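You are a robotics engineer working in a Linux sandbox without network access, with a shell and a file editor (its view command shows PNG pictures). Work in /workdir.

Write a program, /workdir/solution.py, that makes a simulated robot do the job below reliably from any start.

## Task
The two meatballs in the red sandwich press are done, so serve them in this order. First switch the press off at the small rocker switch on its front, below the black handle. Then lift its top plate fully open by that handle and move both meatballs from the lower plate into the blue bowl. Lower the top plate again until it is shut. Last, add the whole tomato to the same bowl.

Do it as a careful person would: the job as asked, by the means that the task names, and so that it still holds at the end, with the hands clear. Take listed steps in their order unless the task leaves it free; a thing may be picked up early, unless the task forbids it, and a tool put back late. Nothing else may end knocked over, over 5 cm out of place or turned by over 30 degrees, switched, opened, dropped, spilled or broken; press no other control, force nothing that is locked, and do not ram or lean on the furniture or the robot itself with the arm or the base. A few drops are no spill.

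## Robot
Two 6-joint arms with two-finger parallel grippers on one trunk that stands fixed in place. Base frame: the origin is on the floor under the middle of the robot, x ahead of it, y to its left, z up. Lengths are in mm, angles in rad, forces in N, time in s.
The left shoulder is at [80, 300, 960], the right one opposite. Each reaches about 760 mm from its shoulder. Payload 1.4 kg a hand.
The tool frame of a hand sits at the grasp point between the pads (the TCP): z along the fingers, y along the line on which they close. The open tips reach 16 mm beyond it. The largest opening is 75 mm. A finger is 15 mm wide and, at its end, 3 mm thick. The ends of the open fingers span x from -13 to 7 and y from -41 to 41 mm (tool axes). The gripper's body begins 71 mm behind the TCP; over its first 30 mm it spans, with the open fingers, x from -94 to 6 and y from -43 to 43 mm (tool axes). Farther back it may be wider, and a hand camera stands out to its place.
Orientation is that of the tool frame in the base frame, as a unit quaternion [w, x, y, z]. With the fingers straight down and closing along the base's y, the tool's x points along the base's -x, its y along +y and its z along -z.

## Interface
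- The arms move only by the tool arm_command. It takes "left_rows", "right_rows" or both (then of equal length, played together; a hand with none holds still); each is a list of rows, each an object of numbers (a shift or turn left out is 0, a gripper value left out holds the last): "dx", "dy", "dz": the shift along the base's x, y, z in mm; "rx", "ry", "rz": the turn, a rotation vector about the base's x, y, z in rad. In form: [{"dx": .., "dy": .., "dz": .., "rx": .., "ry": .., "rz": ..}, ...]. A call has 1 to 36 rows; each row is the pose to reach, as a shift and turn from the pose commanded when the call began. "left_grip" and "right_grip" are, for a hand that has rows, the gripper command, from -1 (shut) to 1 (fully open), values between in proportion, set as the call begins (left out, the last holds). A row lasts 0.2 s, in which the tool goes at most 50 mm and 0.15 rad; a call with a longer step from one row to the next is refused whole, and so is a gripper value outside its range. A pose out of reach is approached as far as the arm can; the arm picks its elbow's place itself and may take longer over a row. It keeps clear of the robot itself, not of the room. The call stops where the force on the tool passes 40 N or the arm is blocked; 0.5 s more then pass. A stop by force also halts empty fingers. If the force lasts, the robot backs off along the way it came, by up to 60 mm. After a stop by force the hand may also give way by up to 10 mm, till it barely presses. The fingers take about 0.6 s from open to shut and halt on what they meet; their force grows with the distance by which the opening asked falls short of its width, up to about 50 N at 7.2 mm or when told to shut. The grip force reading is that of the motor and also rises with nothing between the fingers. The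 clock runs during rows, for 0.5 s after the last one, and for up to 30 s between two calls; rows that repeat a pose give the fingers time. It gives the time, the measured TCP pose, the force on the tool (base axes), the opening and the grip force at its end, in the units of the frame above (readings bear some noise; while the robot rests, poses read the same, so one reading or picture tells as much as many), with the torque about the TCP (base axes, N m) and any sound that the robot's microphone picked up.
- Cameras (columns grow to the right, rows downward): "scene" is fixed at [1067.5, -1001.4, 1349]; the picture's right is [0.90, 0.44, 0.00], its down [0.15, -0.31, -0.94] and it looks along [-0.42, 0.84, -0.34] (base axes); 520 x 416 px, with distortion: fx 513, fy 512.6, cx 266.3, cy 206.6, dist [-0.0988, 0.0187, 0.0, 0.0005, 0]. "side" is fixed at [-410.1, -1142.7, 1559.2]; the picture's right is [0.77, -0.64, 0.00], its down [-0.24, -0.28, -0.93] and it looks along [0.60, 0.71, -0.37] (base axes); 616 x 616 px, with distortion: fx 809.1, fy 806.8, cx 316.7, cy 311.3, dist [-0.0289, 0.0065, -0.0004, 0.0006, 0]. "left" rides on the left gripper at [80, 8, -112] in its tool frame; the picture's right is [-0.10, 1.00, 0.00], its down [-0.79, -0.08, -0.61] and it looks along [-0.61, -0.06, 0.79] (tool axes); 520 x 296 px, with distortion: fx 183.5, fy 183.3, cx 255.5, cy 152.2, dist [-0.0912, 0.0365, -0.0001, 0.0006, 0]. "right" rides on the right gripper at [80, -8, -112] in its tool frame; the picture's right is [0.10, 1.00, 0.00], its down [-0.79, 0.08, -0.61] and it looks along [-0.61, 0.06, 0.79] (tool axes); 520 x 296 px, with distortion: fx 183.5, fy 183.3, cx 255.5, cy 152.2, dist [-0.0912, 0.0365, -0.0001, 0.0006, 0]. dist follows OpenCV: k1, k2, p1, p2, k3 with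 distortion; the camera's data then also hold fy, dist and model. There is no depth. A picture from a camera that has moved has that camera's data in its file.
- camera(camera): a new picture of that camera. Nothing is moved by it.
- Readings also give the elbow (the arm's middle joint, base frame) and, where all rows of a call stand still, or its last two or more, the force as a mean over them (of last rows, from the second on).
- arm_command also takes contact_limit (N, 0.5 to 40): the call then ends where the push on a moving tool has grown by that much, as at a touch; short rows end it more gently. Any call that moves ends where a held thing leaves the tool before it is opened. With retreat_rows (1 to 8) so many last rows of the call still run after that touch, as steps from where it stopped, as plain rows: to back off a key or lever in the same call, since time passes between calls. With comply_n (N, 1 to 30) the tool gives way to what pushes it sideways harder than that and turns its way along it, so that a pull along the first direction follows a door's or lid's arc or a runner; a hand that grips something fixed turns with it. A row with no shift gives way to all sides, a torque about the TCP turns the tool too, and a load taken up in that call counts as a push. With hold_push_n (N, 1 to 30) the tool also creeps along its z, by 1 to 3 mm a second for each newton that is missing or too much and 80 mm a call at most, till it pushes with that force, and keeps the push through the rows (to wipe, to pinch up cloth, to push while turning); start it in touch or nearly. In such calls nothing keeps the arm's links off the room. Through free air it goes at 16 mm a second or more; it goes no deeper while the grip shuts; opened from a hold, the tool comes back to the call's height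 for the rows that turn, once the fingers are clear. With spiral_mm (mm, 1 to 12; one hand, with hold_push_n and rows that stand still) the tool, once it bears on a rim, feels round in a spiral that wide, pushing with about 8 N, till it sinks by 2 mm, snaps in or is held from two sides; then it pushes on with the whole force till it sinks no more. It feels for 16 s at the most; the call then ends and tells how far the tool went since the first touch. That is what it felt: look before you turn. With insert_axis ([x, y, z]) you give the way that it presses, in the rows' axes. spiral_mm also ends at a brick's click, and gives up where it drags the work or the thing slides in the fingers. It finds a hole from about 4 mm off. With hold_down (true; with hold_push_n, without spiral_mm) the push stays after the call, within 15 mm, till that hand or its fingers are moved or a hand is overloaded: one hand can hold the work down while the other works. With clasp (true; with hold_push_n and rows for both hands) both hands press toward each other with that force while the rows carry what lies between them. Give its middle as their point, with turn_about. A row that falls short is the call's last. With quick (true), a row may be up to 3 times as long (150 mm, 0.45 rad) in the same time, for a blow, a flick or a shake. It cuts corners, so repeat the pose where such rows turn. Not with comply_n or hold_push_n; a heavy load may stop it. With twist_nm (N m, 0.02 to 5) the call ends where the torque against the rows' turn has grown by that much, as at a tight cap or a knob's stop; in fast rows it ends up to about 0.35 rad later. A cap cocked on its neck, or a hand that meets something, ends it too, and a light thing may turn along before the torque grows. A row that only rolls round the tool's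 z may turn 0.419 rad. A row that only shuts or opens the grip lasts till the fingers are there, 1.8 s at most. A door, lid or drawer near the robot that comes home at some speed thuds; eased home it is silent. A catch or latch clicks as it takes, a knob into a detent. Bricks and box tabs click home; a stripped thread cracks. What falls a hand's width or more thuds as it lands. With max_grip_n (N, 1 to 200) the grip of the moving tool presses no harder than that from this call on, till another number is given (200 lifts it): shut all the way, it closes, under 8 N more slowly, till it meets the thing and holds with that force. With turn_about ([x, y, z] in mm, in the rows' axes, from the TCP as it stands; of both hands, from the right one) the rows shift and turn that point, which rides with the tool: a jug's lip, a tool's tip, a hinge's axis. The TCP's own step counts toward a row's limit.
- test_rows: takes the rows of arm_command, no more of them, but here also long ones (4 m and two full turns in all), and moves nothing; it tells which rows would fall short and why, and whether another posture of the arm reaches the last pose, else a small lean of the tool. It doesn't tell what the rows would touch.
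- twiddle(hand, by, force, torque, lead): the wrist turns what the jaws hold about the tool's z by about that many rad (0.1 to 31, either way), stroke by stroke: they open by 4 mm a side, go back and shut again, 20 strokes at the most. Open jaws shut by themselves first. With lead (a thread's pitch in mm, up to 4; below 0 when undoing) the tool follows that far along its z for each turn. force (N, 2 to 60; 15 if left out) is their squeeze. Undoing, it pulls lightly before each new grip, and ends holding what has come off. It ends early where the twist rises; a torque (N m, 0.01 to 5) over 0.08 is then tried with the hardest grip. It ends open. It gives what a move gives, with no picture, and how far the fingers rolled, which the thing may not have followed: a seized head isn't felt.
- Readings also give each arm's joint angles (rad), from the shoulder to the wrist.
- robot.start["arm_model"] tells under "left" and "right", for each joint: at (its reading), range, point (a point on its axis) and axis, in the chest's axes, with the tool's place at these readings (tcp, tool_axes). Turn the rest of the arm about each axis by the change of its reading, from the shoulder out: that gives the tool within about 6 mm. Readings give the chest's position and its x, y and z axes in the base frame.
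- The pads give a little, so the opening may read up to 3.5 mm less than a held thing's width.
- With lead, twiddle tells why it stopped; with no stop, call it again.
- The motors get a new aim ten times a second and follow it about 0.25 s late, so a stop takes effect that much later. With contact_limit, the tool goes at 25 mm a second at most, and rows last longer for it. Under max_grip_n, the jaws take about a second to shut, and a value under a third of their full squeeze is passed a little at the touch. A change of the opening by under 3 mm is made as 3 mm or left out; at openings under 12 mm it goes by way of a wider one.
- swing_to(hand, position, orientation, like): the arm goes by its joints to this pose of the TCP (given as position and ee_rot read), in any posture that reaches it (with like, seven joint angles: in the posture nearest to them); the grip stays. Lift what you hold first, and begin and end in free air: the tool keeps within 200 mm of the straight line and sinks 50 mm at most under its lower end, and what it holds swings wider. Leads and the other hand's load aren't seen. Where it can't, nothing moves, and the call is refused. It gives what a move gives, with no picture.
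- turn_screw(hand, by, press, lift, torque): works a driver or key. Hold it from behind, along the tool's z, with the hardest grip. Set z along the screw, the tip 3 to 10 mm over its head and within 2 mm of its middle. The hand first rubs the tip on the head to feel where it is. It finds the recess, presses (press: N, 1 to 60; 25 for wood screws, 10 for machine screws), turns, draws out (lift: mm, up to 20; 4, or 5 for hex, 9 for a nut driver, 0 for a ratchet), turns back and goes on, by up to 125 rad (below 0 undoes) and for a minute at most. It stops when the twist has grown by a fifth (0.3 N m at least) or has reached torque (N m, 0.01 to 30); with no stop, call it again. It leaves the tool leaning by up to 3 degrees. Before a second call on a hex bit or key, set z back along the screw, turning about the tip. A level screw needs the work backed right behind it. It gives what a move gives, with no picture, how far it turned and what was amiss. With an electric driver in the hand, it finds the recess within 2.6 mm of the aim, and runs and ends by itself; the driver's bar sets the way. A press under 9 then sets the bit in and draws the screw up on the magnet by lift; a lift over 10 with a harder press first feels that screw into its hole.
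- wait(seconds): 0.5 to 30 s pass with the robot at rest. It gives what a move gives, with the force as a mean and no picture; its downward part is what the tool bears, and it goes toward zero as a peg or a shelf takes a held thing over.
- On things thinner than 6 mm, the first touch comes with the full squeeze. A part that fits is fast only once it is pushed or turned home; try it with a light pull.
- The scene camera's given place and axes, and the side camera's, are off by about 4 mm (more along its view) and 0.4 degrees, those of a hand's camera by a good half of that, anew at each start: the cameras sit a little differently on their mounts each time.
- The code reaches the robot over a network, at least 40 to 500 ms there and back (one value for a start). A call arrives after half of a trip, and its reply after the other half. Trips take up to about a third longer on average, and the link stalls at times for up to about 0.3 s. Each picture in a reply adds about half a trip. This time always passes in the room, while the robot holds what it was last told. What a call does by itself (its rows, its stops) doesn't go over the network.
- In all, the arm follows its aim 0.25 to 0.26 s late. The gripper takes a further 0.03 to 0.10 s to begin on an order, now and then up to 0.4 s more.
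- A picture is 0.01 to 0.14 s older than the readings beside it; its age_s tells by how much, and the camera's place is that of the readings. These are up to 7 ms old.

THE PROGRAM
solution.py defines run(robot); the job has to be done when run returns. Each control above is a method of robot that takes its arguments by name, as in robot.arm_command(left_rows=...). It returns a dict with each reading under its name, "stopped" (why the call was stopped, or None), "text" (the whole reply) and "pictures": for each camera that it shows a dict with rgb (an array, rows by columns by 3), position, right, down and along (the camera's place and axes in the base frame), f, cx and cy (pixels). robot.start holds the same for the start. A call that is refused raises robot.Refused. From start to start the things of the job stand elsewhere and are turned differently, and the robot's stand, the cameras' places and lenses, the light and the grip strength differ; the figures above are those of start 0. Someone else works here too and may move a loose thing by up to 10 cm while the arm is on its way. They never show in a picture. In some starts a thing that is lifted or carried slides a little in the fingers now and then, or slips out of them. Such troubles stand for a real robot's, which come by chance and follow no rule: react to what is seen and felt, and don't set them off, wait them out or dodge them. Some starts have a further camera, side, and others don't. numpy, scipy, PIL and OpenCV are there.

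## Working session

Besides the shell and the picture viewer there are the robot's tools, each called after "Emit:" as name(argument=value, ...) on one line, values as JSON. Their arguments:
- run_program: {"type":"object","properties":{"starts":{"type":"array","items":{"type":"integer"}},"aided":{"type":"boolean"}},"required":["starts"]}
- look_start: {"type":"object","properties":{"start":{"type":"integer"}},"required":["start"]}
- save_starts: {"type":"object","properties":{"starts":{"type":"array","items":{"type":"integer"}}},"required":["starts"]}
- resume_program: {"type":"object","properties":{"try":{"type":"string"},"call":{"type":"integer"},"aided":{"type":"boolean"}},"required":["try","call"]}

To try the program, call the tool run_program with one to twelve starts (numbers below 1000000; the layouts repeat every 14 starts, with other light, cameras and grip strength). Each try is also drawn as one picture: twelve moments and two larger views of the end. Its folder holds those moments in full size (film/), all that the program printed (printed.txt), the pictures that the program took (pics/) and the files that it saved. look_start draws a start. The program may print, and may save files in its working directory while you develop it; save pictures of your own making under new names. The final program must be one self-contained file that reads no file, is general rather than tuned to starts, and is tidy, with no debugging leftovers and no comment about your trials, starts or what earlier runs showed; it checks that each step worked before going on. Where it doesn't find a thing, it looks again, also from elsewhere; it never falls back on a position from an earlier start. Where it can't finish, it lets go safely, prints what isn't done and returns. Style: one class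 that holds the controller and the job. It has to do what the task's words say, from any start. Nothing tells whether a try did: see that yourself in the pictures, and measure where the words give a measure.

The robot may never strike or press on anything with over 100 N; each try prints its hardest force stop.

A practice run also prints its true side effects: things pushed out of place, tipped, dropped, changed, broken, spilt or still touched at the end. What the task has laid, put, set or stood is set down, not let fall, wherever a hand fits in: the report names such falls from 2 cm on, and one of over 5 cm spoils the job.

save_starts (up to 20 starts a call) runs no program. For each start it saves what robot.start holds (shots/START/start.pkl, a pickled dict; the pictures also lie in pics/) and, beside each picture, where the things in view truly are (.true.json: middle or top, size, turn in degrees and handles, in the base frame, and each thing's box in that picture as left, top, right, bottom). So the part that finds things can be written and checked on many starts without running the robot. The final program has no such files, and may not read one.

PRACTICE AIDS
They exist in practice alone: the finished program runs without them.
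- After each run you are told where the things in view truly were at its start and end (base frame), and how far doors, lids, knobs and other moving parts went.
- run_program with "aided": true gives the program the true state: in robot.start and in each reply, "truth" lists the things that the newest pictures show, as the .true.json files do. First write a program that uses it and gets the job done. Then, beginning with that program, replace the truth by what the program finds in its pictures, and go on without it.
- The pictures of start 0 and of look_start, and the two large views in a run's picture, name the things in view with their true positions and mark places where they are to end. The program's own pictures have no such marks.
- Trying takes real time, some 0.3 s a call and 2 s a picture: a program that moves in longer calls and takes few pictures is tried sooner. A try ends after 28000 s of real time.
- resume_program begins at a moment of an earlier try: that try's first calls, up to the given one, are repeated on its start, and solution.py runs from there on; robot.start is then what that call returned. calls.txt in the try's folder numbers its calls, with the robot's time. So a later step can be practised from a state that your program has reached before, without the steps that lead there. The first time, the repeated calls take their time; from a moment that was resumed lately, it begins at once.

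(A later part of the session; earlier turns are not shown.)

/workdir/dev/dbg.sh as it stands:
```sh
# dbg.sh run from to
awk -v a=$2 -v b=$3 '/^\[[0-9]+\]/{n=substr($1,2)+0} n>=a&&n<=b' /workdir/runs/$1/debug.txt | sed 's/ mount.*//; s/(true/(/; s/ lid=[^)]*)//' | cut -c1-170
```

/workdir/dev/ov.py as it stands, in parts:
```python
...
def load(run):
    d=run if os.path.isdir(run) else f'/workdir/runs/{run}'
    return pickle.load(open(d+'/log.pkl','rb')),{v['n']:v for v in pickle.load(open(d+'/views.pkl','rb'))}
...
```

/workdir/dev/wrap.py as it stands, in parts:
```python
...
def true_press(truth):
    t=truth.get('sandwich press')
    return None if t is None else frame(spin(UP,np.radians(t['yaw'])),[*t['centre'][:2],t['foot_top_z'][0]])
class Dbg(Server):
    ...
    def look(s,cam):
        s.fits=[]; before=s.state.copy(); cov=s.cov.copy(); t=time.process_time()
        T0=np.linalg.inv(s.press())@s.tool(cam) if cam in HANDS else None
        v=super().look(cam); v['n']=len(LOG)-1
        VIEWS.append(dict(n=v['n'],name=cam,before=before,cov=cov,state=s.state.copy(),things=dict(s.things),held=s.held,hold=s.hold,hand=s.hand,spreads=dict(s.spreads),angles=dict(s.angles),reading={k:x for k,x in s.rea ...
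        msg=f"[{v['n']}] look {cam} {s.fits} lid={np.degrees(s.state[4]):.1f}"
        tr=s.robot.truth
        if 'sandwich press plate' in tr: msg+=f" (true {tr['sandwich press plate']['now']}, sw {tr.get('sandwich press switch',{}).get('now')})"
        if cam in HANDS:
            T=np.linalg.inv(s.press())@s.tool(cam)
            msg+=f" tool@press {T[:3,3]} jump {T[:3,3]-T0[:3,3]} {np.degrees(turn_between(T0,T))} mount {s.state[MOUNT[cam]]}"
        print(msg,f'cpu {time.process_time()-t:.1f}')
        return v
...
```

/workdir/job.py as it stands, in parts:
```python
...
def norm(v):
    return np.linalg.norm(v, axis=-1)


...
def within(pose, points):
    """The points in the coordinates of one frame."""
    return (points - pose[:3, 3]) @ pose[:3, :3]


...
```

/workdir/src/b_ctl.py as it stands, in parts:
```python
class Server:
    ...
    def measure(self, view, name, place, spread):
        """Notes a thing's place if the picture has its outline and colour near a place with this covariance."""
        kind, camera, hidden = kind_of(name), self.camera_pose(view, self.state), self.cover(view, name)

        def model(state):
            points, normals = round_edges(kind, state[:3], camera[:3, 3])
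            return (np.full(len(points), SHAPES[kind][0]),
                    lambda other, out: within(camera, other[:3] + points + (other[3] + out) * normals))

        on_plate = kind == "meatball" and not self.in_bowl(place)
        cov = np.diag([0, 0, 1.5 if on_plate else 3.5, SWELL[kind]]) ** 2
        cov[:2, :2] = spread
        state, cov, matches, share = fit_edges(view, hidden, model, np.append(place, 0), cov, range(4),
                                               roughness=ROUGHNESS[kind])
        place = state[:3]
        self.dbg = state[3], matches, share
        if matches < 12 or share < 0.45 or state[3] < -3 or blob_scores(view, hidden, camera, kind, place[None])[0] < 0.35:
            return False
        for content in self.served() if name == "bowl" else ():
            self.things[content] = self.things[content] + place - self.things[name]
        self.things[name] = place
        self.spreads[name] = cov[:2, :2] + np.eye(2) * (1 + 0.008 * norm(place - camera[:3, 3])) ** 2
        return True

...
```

View /workdir/runs/009_start3/film.png

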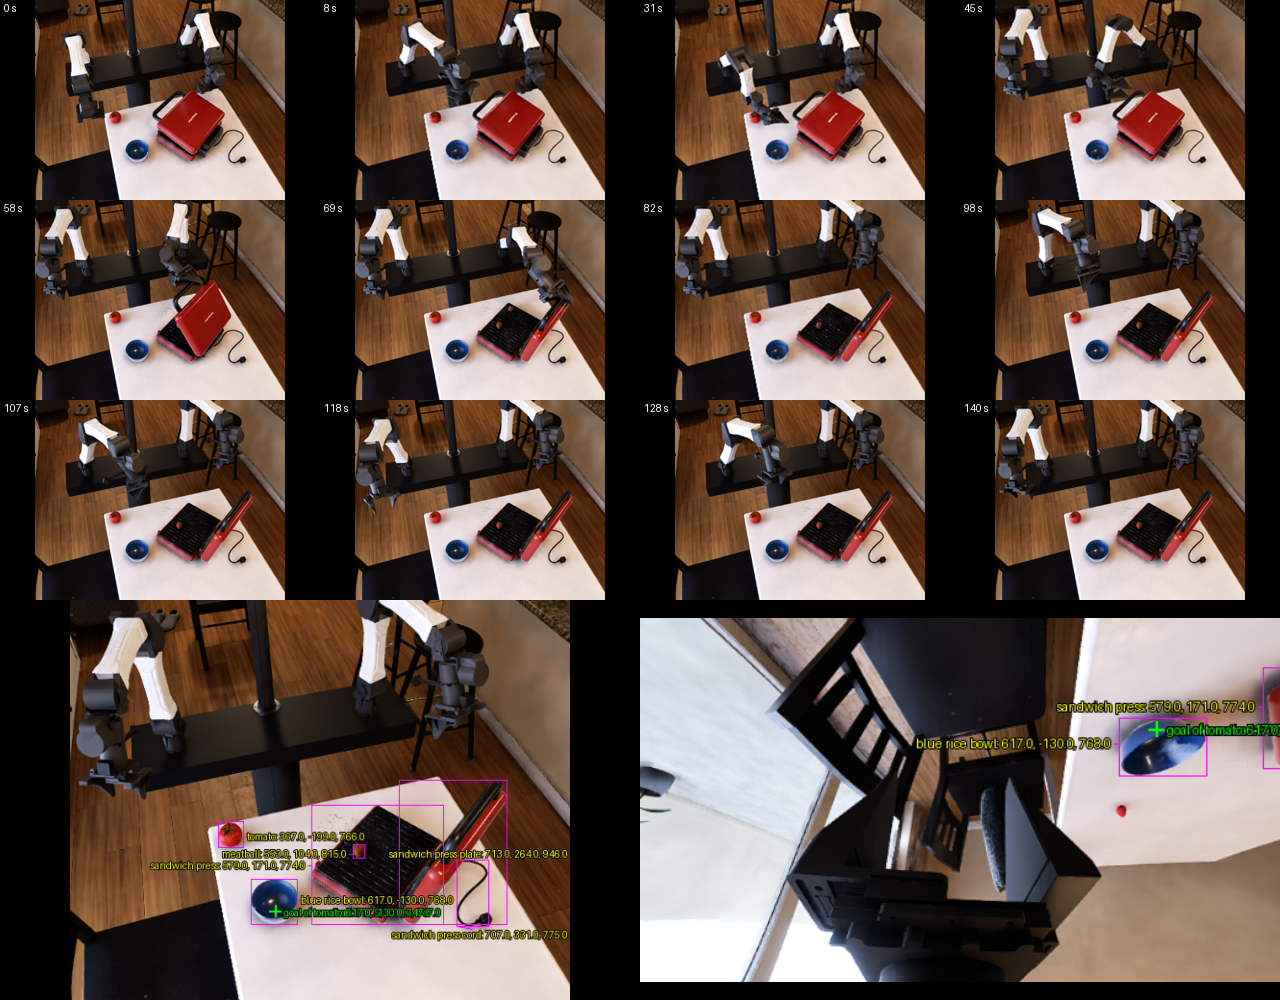

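```bash
cd /workdir/dev; cat > balls.py <<'E'
from ov import *
from wrap import true_press
for run in sys.argv[1:]:
    L,V=load(run); tr={}; last=None
    for i,(n,k,o) in enumerate(L[:70]):
        for t in o.get('truth',[]): tr[t['name']]=t
        P=true_press(tr); b=[(within(P,np.array(t['centre'])).round(),t['tilt']) for t in o.get('truth',[]) if t['name']=='meatball']
        cur=[(tuple(map(int,x)),t) for x,t in b]
        if b and (last is None or any(min(norm(np.subtract(c[0],l[0])) for l in last)>2 for c in cur)): print(run,i,o.get('clock'),n,'lid',tr['sandwich press plate']['now'],cur); last=cur+(last or [])[:2]
E
python balls.py 009_start{3,1,2,6,7,9,10,11,12,13,14}; sh dbg.sh 009_start3 34 52
```

```text
009_start3 0 0.0 start lid 8.2 [((40, -60, 75), 0)]
009_start3 5 None camera lid 8.2 [((-93, -74, 75), 0)]
009_start3 44 70.6 arm_command lid 100.0 [((40, -60, 75), 0), ((-183, -47, 27), 118)]
009_start3 45 72.8 arm_command lid 100.0 [((40, -60, 75), 0), ((-692, -70, -723), 76)]
009_start3 46 74.2 arm_command lid 100.0 [((40, -60, 75), 0), ((-792, -58, -723), 71)]
009_start3 47 None camera lid 100.0 [((40, -60, 75), 0), ((-790, -57, -723), 74)]
009_start3 48 78.2 arm_command lid 100.0 [((40, -60, 75), 0), ((-789, -49, -725), 105)]
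009_start1 0 0.0 start lid 8.6 [((103, -53, 75), 0), ((-60, -59, 75), 0)]
009_start1 44 76.4 arm_command lid 100.0 [((103, -53, 75), 0), ((-5, -101, 75), 63)]
009_start1 45 78.7 arm_command lid 100.0 [((103, -53, 75), 0), ((6, -93, 73), 105)]
009_start1 65 112.3 arm_command lid 100.0 [((106, -53, 75), 0), ((6, -93, 73), 105)]
009_start1 66 114.5 arm_command lid 100.0 [((104, -75, 143), 0), ((6, -93, 73), 105)]
009_start1 67 117.6 arm_command lid 100.0 [((318, -71, 107), 23), ((6, -93, 73), 105)]
009_start1 69 119.6 arm_command lid 100.0 [((334, -55, 69), 23), ((6, -93, 73), 105)]
009_start2 0 0.0 start lid 7.0 [((111, -89, 75), 0), ((19, -91, 75), 0)]
009_start2 66 132.9 arm_command lid 100.0 [((109, -90, 75), 0), ((19, -91, 75), 0)]
009_start2 67 135.4 arm_command lid 100.0 [((109, -103, 136), 1), ((19, -91, 75), 0)]
009_start2 68 139.1 arm_command lid 100.0 [((335, -60, 94), 20), ((19, -91, 75), 0)]
009_start2 69 None camera lid 100.0 [((335, -62, 92), 20), ((19, -91, 75), 0)]
009_start6 0 0.0 start lid 7.8 [((78, -78, 75), 0)]
009_start6 5 None camera lid 7.8 [((78, -78, 75), 0), ((-90, -70, 75), 0)]
009_start6 67 110.5 arm_command lid 100.0 [((78, -96, 135), 1), ((-90, -70, 75), 0)]
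009_start6 68 113.8 arm_command lid 100.0 [((271, -129, 96), 1), ((-90, -70, 75), 0)]
009_start7 0 0.0 start lid 7.9 [((49, -92, 75), 0), ((-89, -67, 75), 0)]
009_start7 46 88.1 arm_command lid 100.0 [((2, -37, 75), 71), ((-89, -67, 75), 0)]
009_start7 47 90.5 arm_command lid 100.0 [((9, -29, 73), 105), ((-89, -67, 75), 0)]
009_start7 65 124.4 arm_command lid 100.0 [((10, -26, 73), 105), ((-89, -67, 75), 0)]
009_start7 66 126.8 arm_command lid 100.0 [((9, -55, 126), 107), ((-89, -67, 75), 0)]
009_start7 67 130.7 arm_command lid 100.0 [((304, -80, 97), 98), ((-89, -67, 75), 0)]
009_start7 69 133.1 arm_command lid 100.0 [((316, -69, 62), 98), ((-89, -67, 75), 0)]
009_start9 0 0.0 start lid 8.5 [((-5, -54, 75), 0), ((-101, -90, 75), 0)]
009_start9 47 91.9 arm_command lid 100.0 [((-5, -55, 75), 0), ((-28, -79, 76), 57)]
009_start9 48 94.4 arm_command lid 100.0 [((-5, -55, 75), 0), ((-30, -84, 74), 78)]
009_start9 67 135.2 arm_command lid 100.0 [((-4, -82, 130), 1), ((-30, -84, 74), 78)]
009_start9 68 139.0 arm_command lid 100.0 [((302, -76, 100), 22), ((-30, -84, 74), 78)]
009_start10 0 0.0 start lid 7.0 [((72, -96, 75), 0), ((-23, -89, 75), 0)]
009_start10 64 123.9 arm_command lid 100.0 [((70, -95, 75), 0), ((-23, -89, 75), 0)]
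009_start10 65 126.2 arm_command lid 100.0 [((71, -112, 139), 1), ((-23, -89, 75), 0)]
009_start10 66 129.7 arm_command lid 100.0 [((325, -45, 85), 32), ((-23, -89, 75), 0)]
009_start10 68 131.9 arm_command lid 100.0 [((347, -26, 77), 34), ((-23, -89, 75), 0)]
009_start11 0 0.0 start lid 8.4 [((96, -70, 75), 0), ((39, -56, 75), 0)]
009_start12 0 0.0 start lid 8.3 [((65, -68, 75), 0), ((-32, -58, 75), 0)]
009_start12 66 112.4 arm_command lid 100.0 [((64, -93, 131), 1), ((-32, -58, 75), 0)]
009_start12 67 115.5 arm_command lid 100.0 [((310, -83, 105), 20), ((-32, -58, 75), 0)]
009_start12 69 117.3 arm_command lid 100.0 [((323, -66, 67), 20), ((-32, -58, 75), 0)]
009_start13 0 0.0 start lid 8.2 [((70, -93, 75), 0), ((-28, -61, 75), 0)]
009_start13 46 79.0 arm_command lid 100.0 [((70, -27, 76), 34), ((-29, -62, 75), 0)]
009_start13 47 81.3 arm_command lid 100.0 [((56, -51, 73), 105), ((-29, -62, 75), 0)]
009_start13 66 115.2 arm_command lid 100.0 [((55, -79, 130), 105), ((-29, -62, 75), 0)]
009_start13 67 118.5 arm_command lid 100.0 [((331, -87, 101), 101), ((-29, -62, 75), 0)]
009_start13 69 120.5 arm_command lid 100.0 [((342, -69, 69), 101), ((-29, -62, 75), 0)]
009_start14 0 0.0 start lid 7.4 [((91, -79, 75), 0), ((11, -89, 75), 0)]
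[34] t=54.5 left n=9 p=[420.2 142.  936.9] F=[ 1.2 -3.4 -8.9] w=20.4 f=14.0 
[35] look scene [(214, 0.96)] cpu 0.1
[36] t=58.1 left n=14 p=[ 506.8  203.9 1055.4] F=[-3.7  1.7 -3.1] w=19.9 f=11.0 
[37] look scene [(220, 0.96)] cpu 0.1
[38] t=61.8 left n=14 p=[ 633.3  292.9 1106.6] F=[-11.2   1.8  -5.8] w=19.3 f=16.7 
[39] look scene [(157, 0.94)] cpu 0.1
[40] t=64.4 left n=9 p=[ 668.1  317.5 1106.4] F=[-6.8  0.3 -3.8] w=19.3 f=15.1 
[41] look scene [(85, 0.85)] cpu 0.1
[42] t=69.0 left n=19 p=[ 703.   341.4 1100.4] F=[-8.1  0.5 -3.7] w=19.0 f=14.7 
[43] look scene [(103, 0.97)] cpu 0.1
[44] t=70.6 left n=3 p=[ 703.2  342.3 1103.2] F=[-7.3 -0.5 -3. ] w=54.9 f=0.0 
[45] t=72.8 left n=8 p=[ 650.7  319.5 1124.4] F=[ 7.1 -1.9  2.8] w=54.9 f=0.1 heard: thud 
[46] t=74.2 left n=3 p=[ 649.7  319.5 1124.6] F=[ 7.  -1.4  2.6] w=75.0 f=0.1 
[47] look scene [(104, 0.76)] cpu 0.1
[48] t=78.2 left n=11 p=[ 369.5  379.2 1138.8] F=[3.3 0.5 3.3] w=75.0 f=0.0 
[49] look left [(168, 0.77)] tool@press [-290.9  -53.5  398.7] jump [-6.4  0.9  5.2] [ 1.6  0.6 -0.1]
[50] t=81.9 left n=14 p=[355.3 415.  989.2] F=[ 1.3 -1.6  1.6] w=75.0 f=0.1 
[51] t=83.5 right n=3 p=[ 371.6 -421.3 1009.8] F=[-0.5  0.5 -1.6] w=74.8 f=0.1 
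[52] t=88.9 right n=24 p=[ 455.8   31.9 1088.6] F=[-3.5 -5.2 -3.5] w=74.8 f=0.1 
```

```bash
cd /workdir; cp solution.py dev/stub.py; cat solution.py; sed -n 42,47p runs/009_start3/calls.txt | cut -c1-200; cat > solution.py <<'E'
def run(robot):
    def show(tag,o):
        t={}
        for x in o.get('truth',[]): t.setdefault(x['name'],[]).append((x['centre'],x.get('tilt',x.get('now'))))
        print(tag,o.get('clock'),t.get('meatball'),t.get('sandwich press'),t.get('sandwich press plate'),o.get('left_grip_width'))
    show('wait',robot.wait(seconds=3))
    show('cam',robot.camera(camera='scene'))
    show('open',robot.arm_command(left_rows=[{}],left_grip=-0.2))
    for k in range(7): show('cam',robot.camera(camera='scene'))
    show('wait',robot.wait(seconds=1))
E
```

```text
import sys; sys.path.insert(0,'/workdir/dev')
from wrap import *
def run(robot):
    main(robot)
42 69.0 s arm_command
43 69.1 s camera
44 70.6 s arm_command
45 72.8 s arm_command
46 74.2 s arm_command
47 74.3 s camera
```

Emit:
resume_program(try="009_start3", call=43, aided=true)

```text
start 3: the program ran to its end; ended at 77 s after 11 calls; force stops 0; side effects: meatball on the floor; picture: runs/010_start3/film.png
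truly, at the start (base frame, mm): sandwich press switch middle [530.0, 2.0, 767.0], turned to 7.0 degrees (shut -7.0, open 7.0); sandwich press plate middle [564.0, 160.0, 853.0], turned to 8.2 degrees (shut 0.0, open 100.0); meatball middle [553.0, 104.0, 815.0], turned -58.0 degrees; blue rice bowl middle [617.0, -130.0, 768.0], turned -160.0 degrees; tomato middle [367.0, -199.0, 766.0], turned 144.0 degrees; sandwich press middle [579.0, 171.0, 774.0], turned -55.0 degrees; sandwich press cord middle [707.0, 331.0, 775.0]; sandwich press plug middle [800.0, 350.0, 754.0], turned -90.0 degrees
truly, at the end (base frame, mm): sandwich press switch middle [530.0, 2.0, 768.0], turned to -7.0 degrees (shut -7.0, open 7.0); sandwich press plate middle [713.0, 264.0, 946.0], turned to 100.0 degrees (shut 0.0, open 100.0); meatball middle [553.0, 104.0, 815.0], turned -58.0 degrees; blue rice bowl middle [617.0, -130.0, 768.0], turned -160.0 degrees; tomato middle [367.0, -199.0, 766.0], turned 144.0 degrees; sandwich press cord middle [707.0, 331.0, 775.0]; sandwich press plug middle [800.0, 350.0, 754.0], turned -90.0 degrees; sandwich press middle [579.0, 171.0, 774.0], turned -55.0 degrees
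truly, parts that move: sandwich press switch turns from -7 (shut) to 7 (open) degrees: 7 at the start, -7 to 7 on the way, -7 at the end; sandwich press plate turns from 0 (shut) to 100 (open) degrees: 8.2 at the start, 8.1 to 100 on the way, 100 at the end
wait 72.7 [([553.0, 104.0, 815.0], 0), ([465.0, 205.0, 815.0], 0)] [([579.0, 171.0, 774.0], 0)] [([711.0, 263.0, 947.0], 98.8)] 19.0
cam None [([553.0, 104.0, 815.0], 0), ([465.0, 205.0, 815.0], 0)] [([579.0, 171.0, 774.0], 0)] [([711.0, 263.0, 947.0], 98.8)] None
open 73.9 [([553.0, 104.0, 815.0], 0), ([489.0, 247.0, 816.0], 152)] [([579.0, 171.0, 774.0], 0)] [([713.0, 264.0, 946.0], 100.0)] 30.0
cam None [([553.0, 104.0, 815.0], 0), ([481.0, 249.0, 815.0], 123)] [([579.0, 171.0, 774.0], 0)] [([713.0, 264.0, 946.0], 100.0)] None
cam None [([553.0, 104.0, 815.0], 0), ([461.0, 255.0, 812.0], 65)] [([579.0, 171.0, 774.0], 0)] [([713.0, 264.0, 946.0], 100.0)] None
cam None [([553.0, 104.0, 815.0], 0), ([435.0, 287.0, 777.0], 58)] [([579.0, 171.0, 774.0], 0)] [([713.0, 264.0, 946.0], 100.0)] None
cam None [([553.0, 104.0, 815.0], 0), ([411.0, 325.0, 757.0], 109)] [([579.0, 171.0, 774.0], 0)] [([713.0, 264.0, 946.0], 100.0)] None
cam None [([553.0, 104.0, 815.0], 0), ([387.0, 360.0, 757.0], 90)] [([579.0, 171.0, 774.0], 0)] [([713.0, 264.0, 946.0], 100.0)] None
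cam None [([553.0, 104.0, 815.0], 0), ([366.0, 393.0, 757.0], 69)] [([579.0, 171.0, 774.0], 0)] [([713.0, 264.0, 946.0], 100.0)] None
cam None [([553.0, 104.0, 815.0], 0), ([346.0, 429.0, 757.0], 121)] [([579.0, 171.0, 774.0], 0)] [([713.0, 264.0, 946.0], 100.0)] None
wait 76.5 [([553.0, 104.0, 815.0], 0), ([21.0, 918.0, 17.0], 84)] [([579.0, 171.0, 774.0], 0)] [([713.0, 264.0, 946.0], 100.0)] 30.0
```

```bash
cd /workdir; cat > solution.py <<'E'
def run(robot):
    def show(tag,o):
        t={}
        for x in o.get('truth',[]): t.setdefault(x['name'],[]).append((x['centre'],x.get('tilt',x.get('now'))))
        print(tag,o.get('clock'),t.get('meatball'),t.get('sandwich press'),t.get('sandwich press plate')[0][1],o.get('left_grip_width'),o.get('left_contact_force'))
    for k in range(5):
        show('push',robot.arm_command(left_rows=[dict(dx=0.41*i,dy=0.29*i,dz=-0.1*i) for i in range(1,7)]))
    show('wait',robot.wait(seconds=2))
    show('open',robot.arm_command(left_rows=[{}],left_grip=-0.2))
    show('wait',robot.wait(seconds=1))
    show('wait',robot.wait(seconds=1))
E
```

```text
(no output)
```

Emit:
resume_program(try="009_start3", call=43, aided=true)

```text
start 3: the program ran to its end; ended at 85 s after 9 calls; force stops 0; side effects: meatball on the floor; picture: runs/011_start3/film.png
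truly, at the start (base frame, mm): sandwich press switch middle [530.0, 2.0, 767.0], turned to 7.0 degrees (shut -7.0, open 7.0); sandwich press plate middle [564.0, 160.0, 853.0], turned to 8.2 degrees (shut 0.0, open 100.0); meatball middle [553.0, 104.0, 815.0], turned -58.0 degrees; blue rice bowl middle [617.0, -130.0, 768.0], turned -160.0 degrees; tomato middle [367.0, -199.0, 766.0], turned 144.0 degrees; sandwich press middle [579.0, 171.0, 774.0], turned -55.0 degrees; sandwich press cord middle [707.0, 331.0, 775.0]; sandwich press plug middle [800.0, 350.0, 754.0], turned -90.0 degrees
truly, at the end (base frame, mm): sandwich press switch middle [530.0, 2.0, 768.0], turned to -7.0 degrees (shut -7.0, open 7.0); sandwich press plate middle [713.0, 264.0, 946.0], turned to 100.0 degrees (shut 0.0, open 100.0); meatball middle [553.0, 104.0, 815.0], turned -58.0 degrees; blue rice bowl middle [617.0, -130.0, 768.0], turned -160.0 degrees; meatball middle [-462.0, 1290.0, 18.0], turned -106.0 degrees; tomato middle [367.0, -199.0, 766.0], turned 144.0 degrees; sandwich press cord middle [707.0, 331.0, 775.0]; sandwich press plug middle [800.0, 350.0, 754.0], turned -90.0 degrees; sandwich press middle [580.0, 171.0, 774.0], turned -55.0 degrees
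truly, parts that move: sandwich press switch turns from -7 (shut) to 7 (open) degrees: 7 at the start, -7 to 7 on the way, -7 at the end; sandwich press plate turns from 0 (shut) to 100 (open) degrees: 8.2 at the start, 8.2 to 100 on the way, 100 at the end
push 71.0 [([553.0, 104.0, 815.0], 0), ([465.0, 205.0, 815.0], 0)] [([579.0, 171.0, 774.0], 0)] 99.4 19.0 [-7.8, 0.4, -3.8]
push 72.8 [([553.0, 104.0, 815.0], 0), ([465.0, 205.0, 815.0], 0)] [([579.0, 171.0, 774.0], 0)] 99.7 19.0 [-7.5, 0.5, -2.5]
push 74.6 [([553.0, 104.0, 815.0], 0), ([465.0, 205.0, 815.0], 0)] [([580.0, 171.0, 774.0], 0)] 100.0 19.0 [-8.0, -0.3, -3.0]
push 76.4 [([553.0, 104.0, 816.0], 0), ([465.0, 205.0, 816.0], 0)] [([580.0, 171.0, 774.0], 0)] 100.0 19.0 [-6.3, -1.0, -0.7]
push 78.2 [([553.0, 104.0, 816.0], 0), ([465.0, 205.0, 816.0], 0)] [([580.0, 171.0, 774.0], 0)] 100.0 19.0 [-4.3, -1.7, -0.8]
wait 80.8 [([553.0, 104.0, 816.0], 0), ([465.0, 205.0, 816.0], 0)] [([580.0, 171.0, 774.0], 0)] 100.0 19.0 [-4.7, -2.0, -0.3]
open 81.8 [([553.0, 104.0, 815.0], 0), ([481.0, 254.0, 816.0], 134)] [([580.0, 171.0, 774.0], 0)] 100.0 30.0 [-3.7, -0.9, -0.4]
wait 83.3 [([553.0, 104.0, 815.0], 0), ([26.0, 646.0, 17.0], 83)] [([580.0, 171.0, 774.0], 0)] 100.0 30.0 [-3.2, -0.3, -0.4]
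wait 84.9 [([553.0, 104.0, 815.0], 0), ([-451.0, 1277.0, 17.0], 140)] [([580.0, 171.0, 774.0], 0)] 100.0 30.0 [-2.9, -0.8, -0.6]
```

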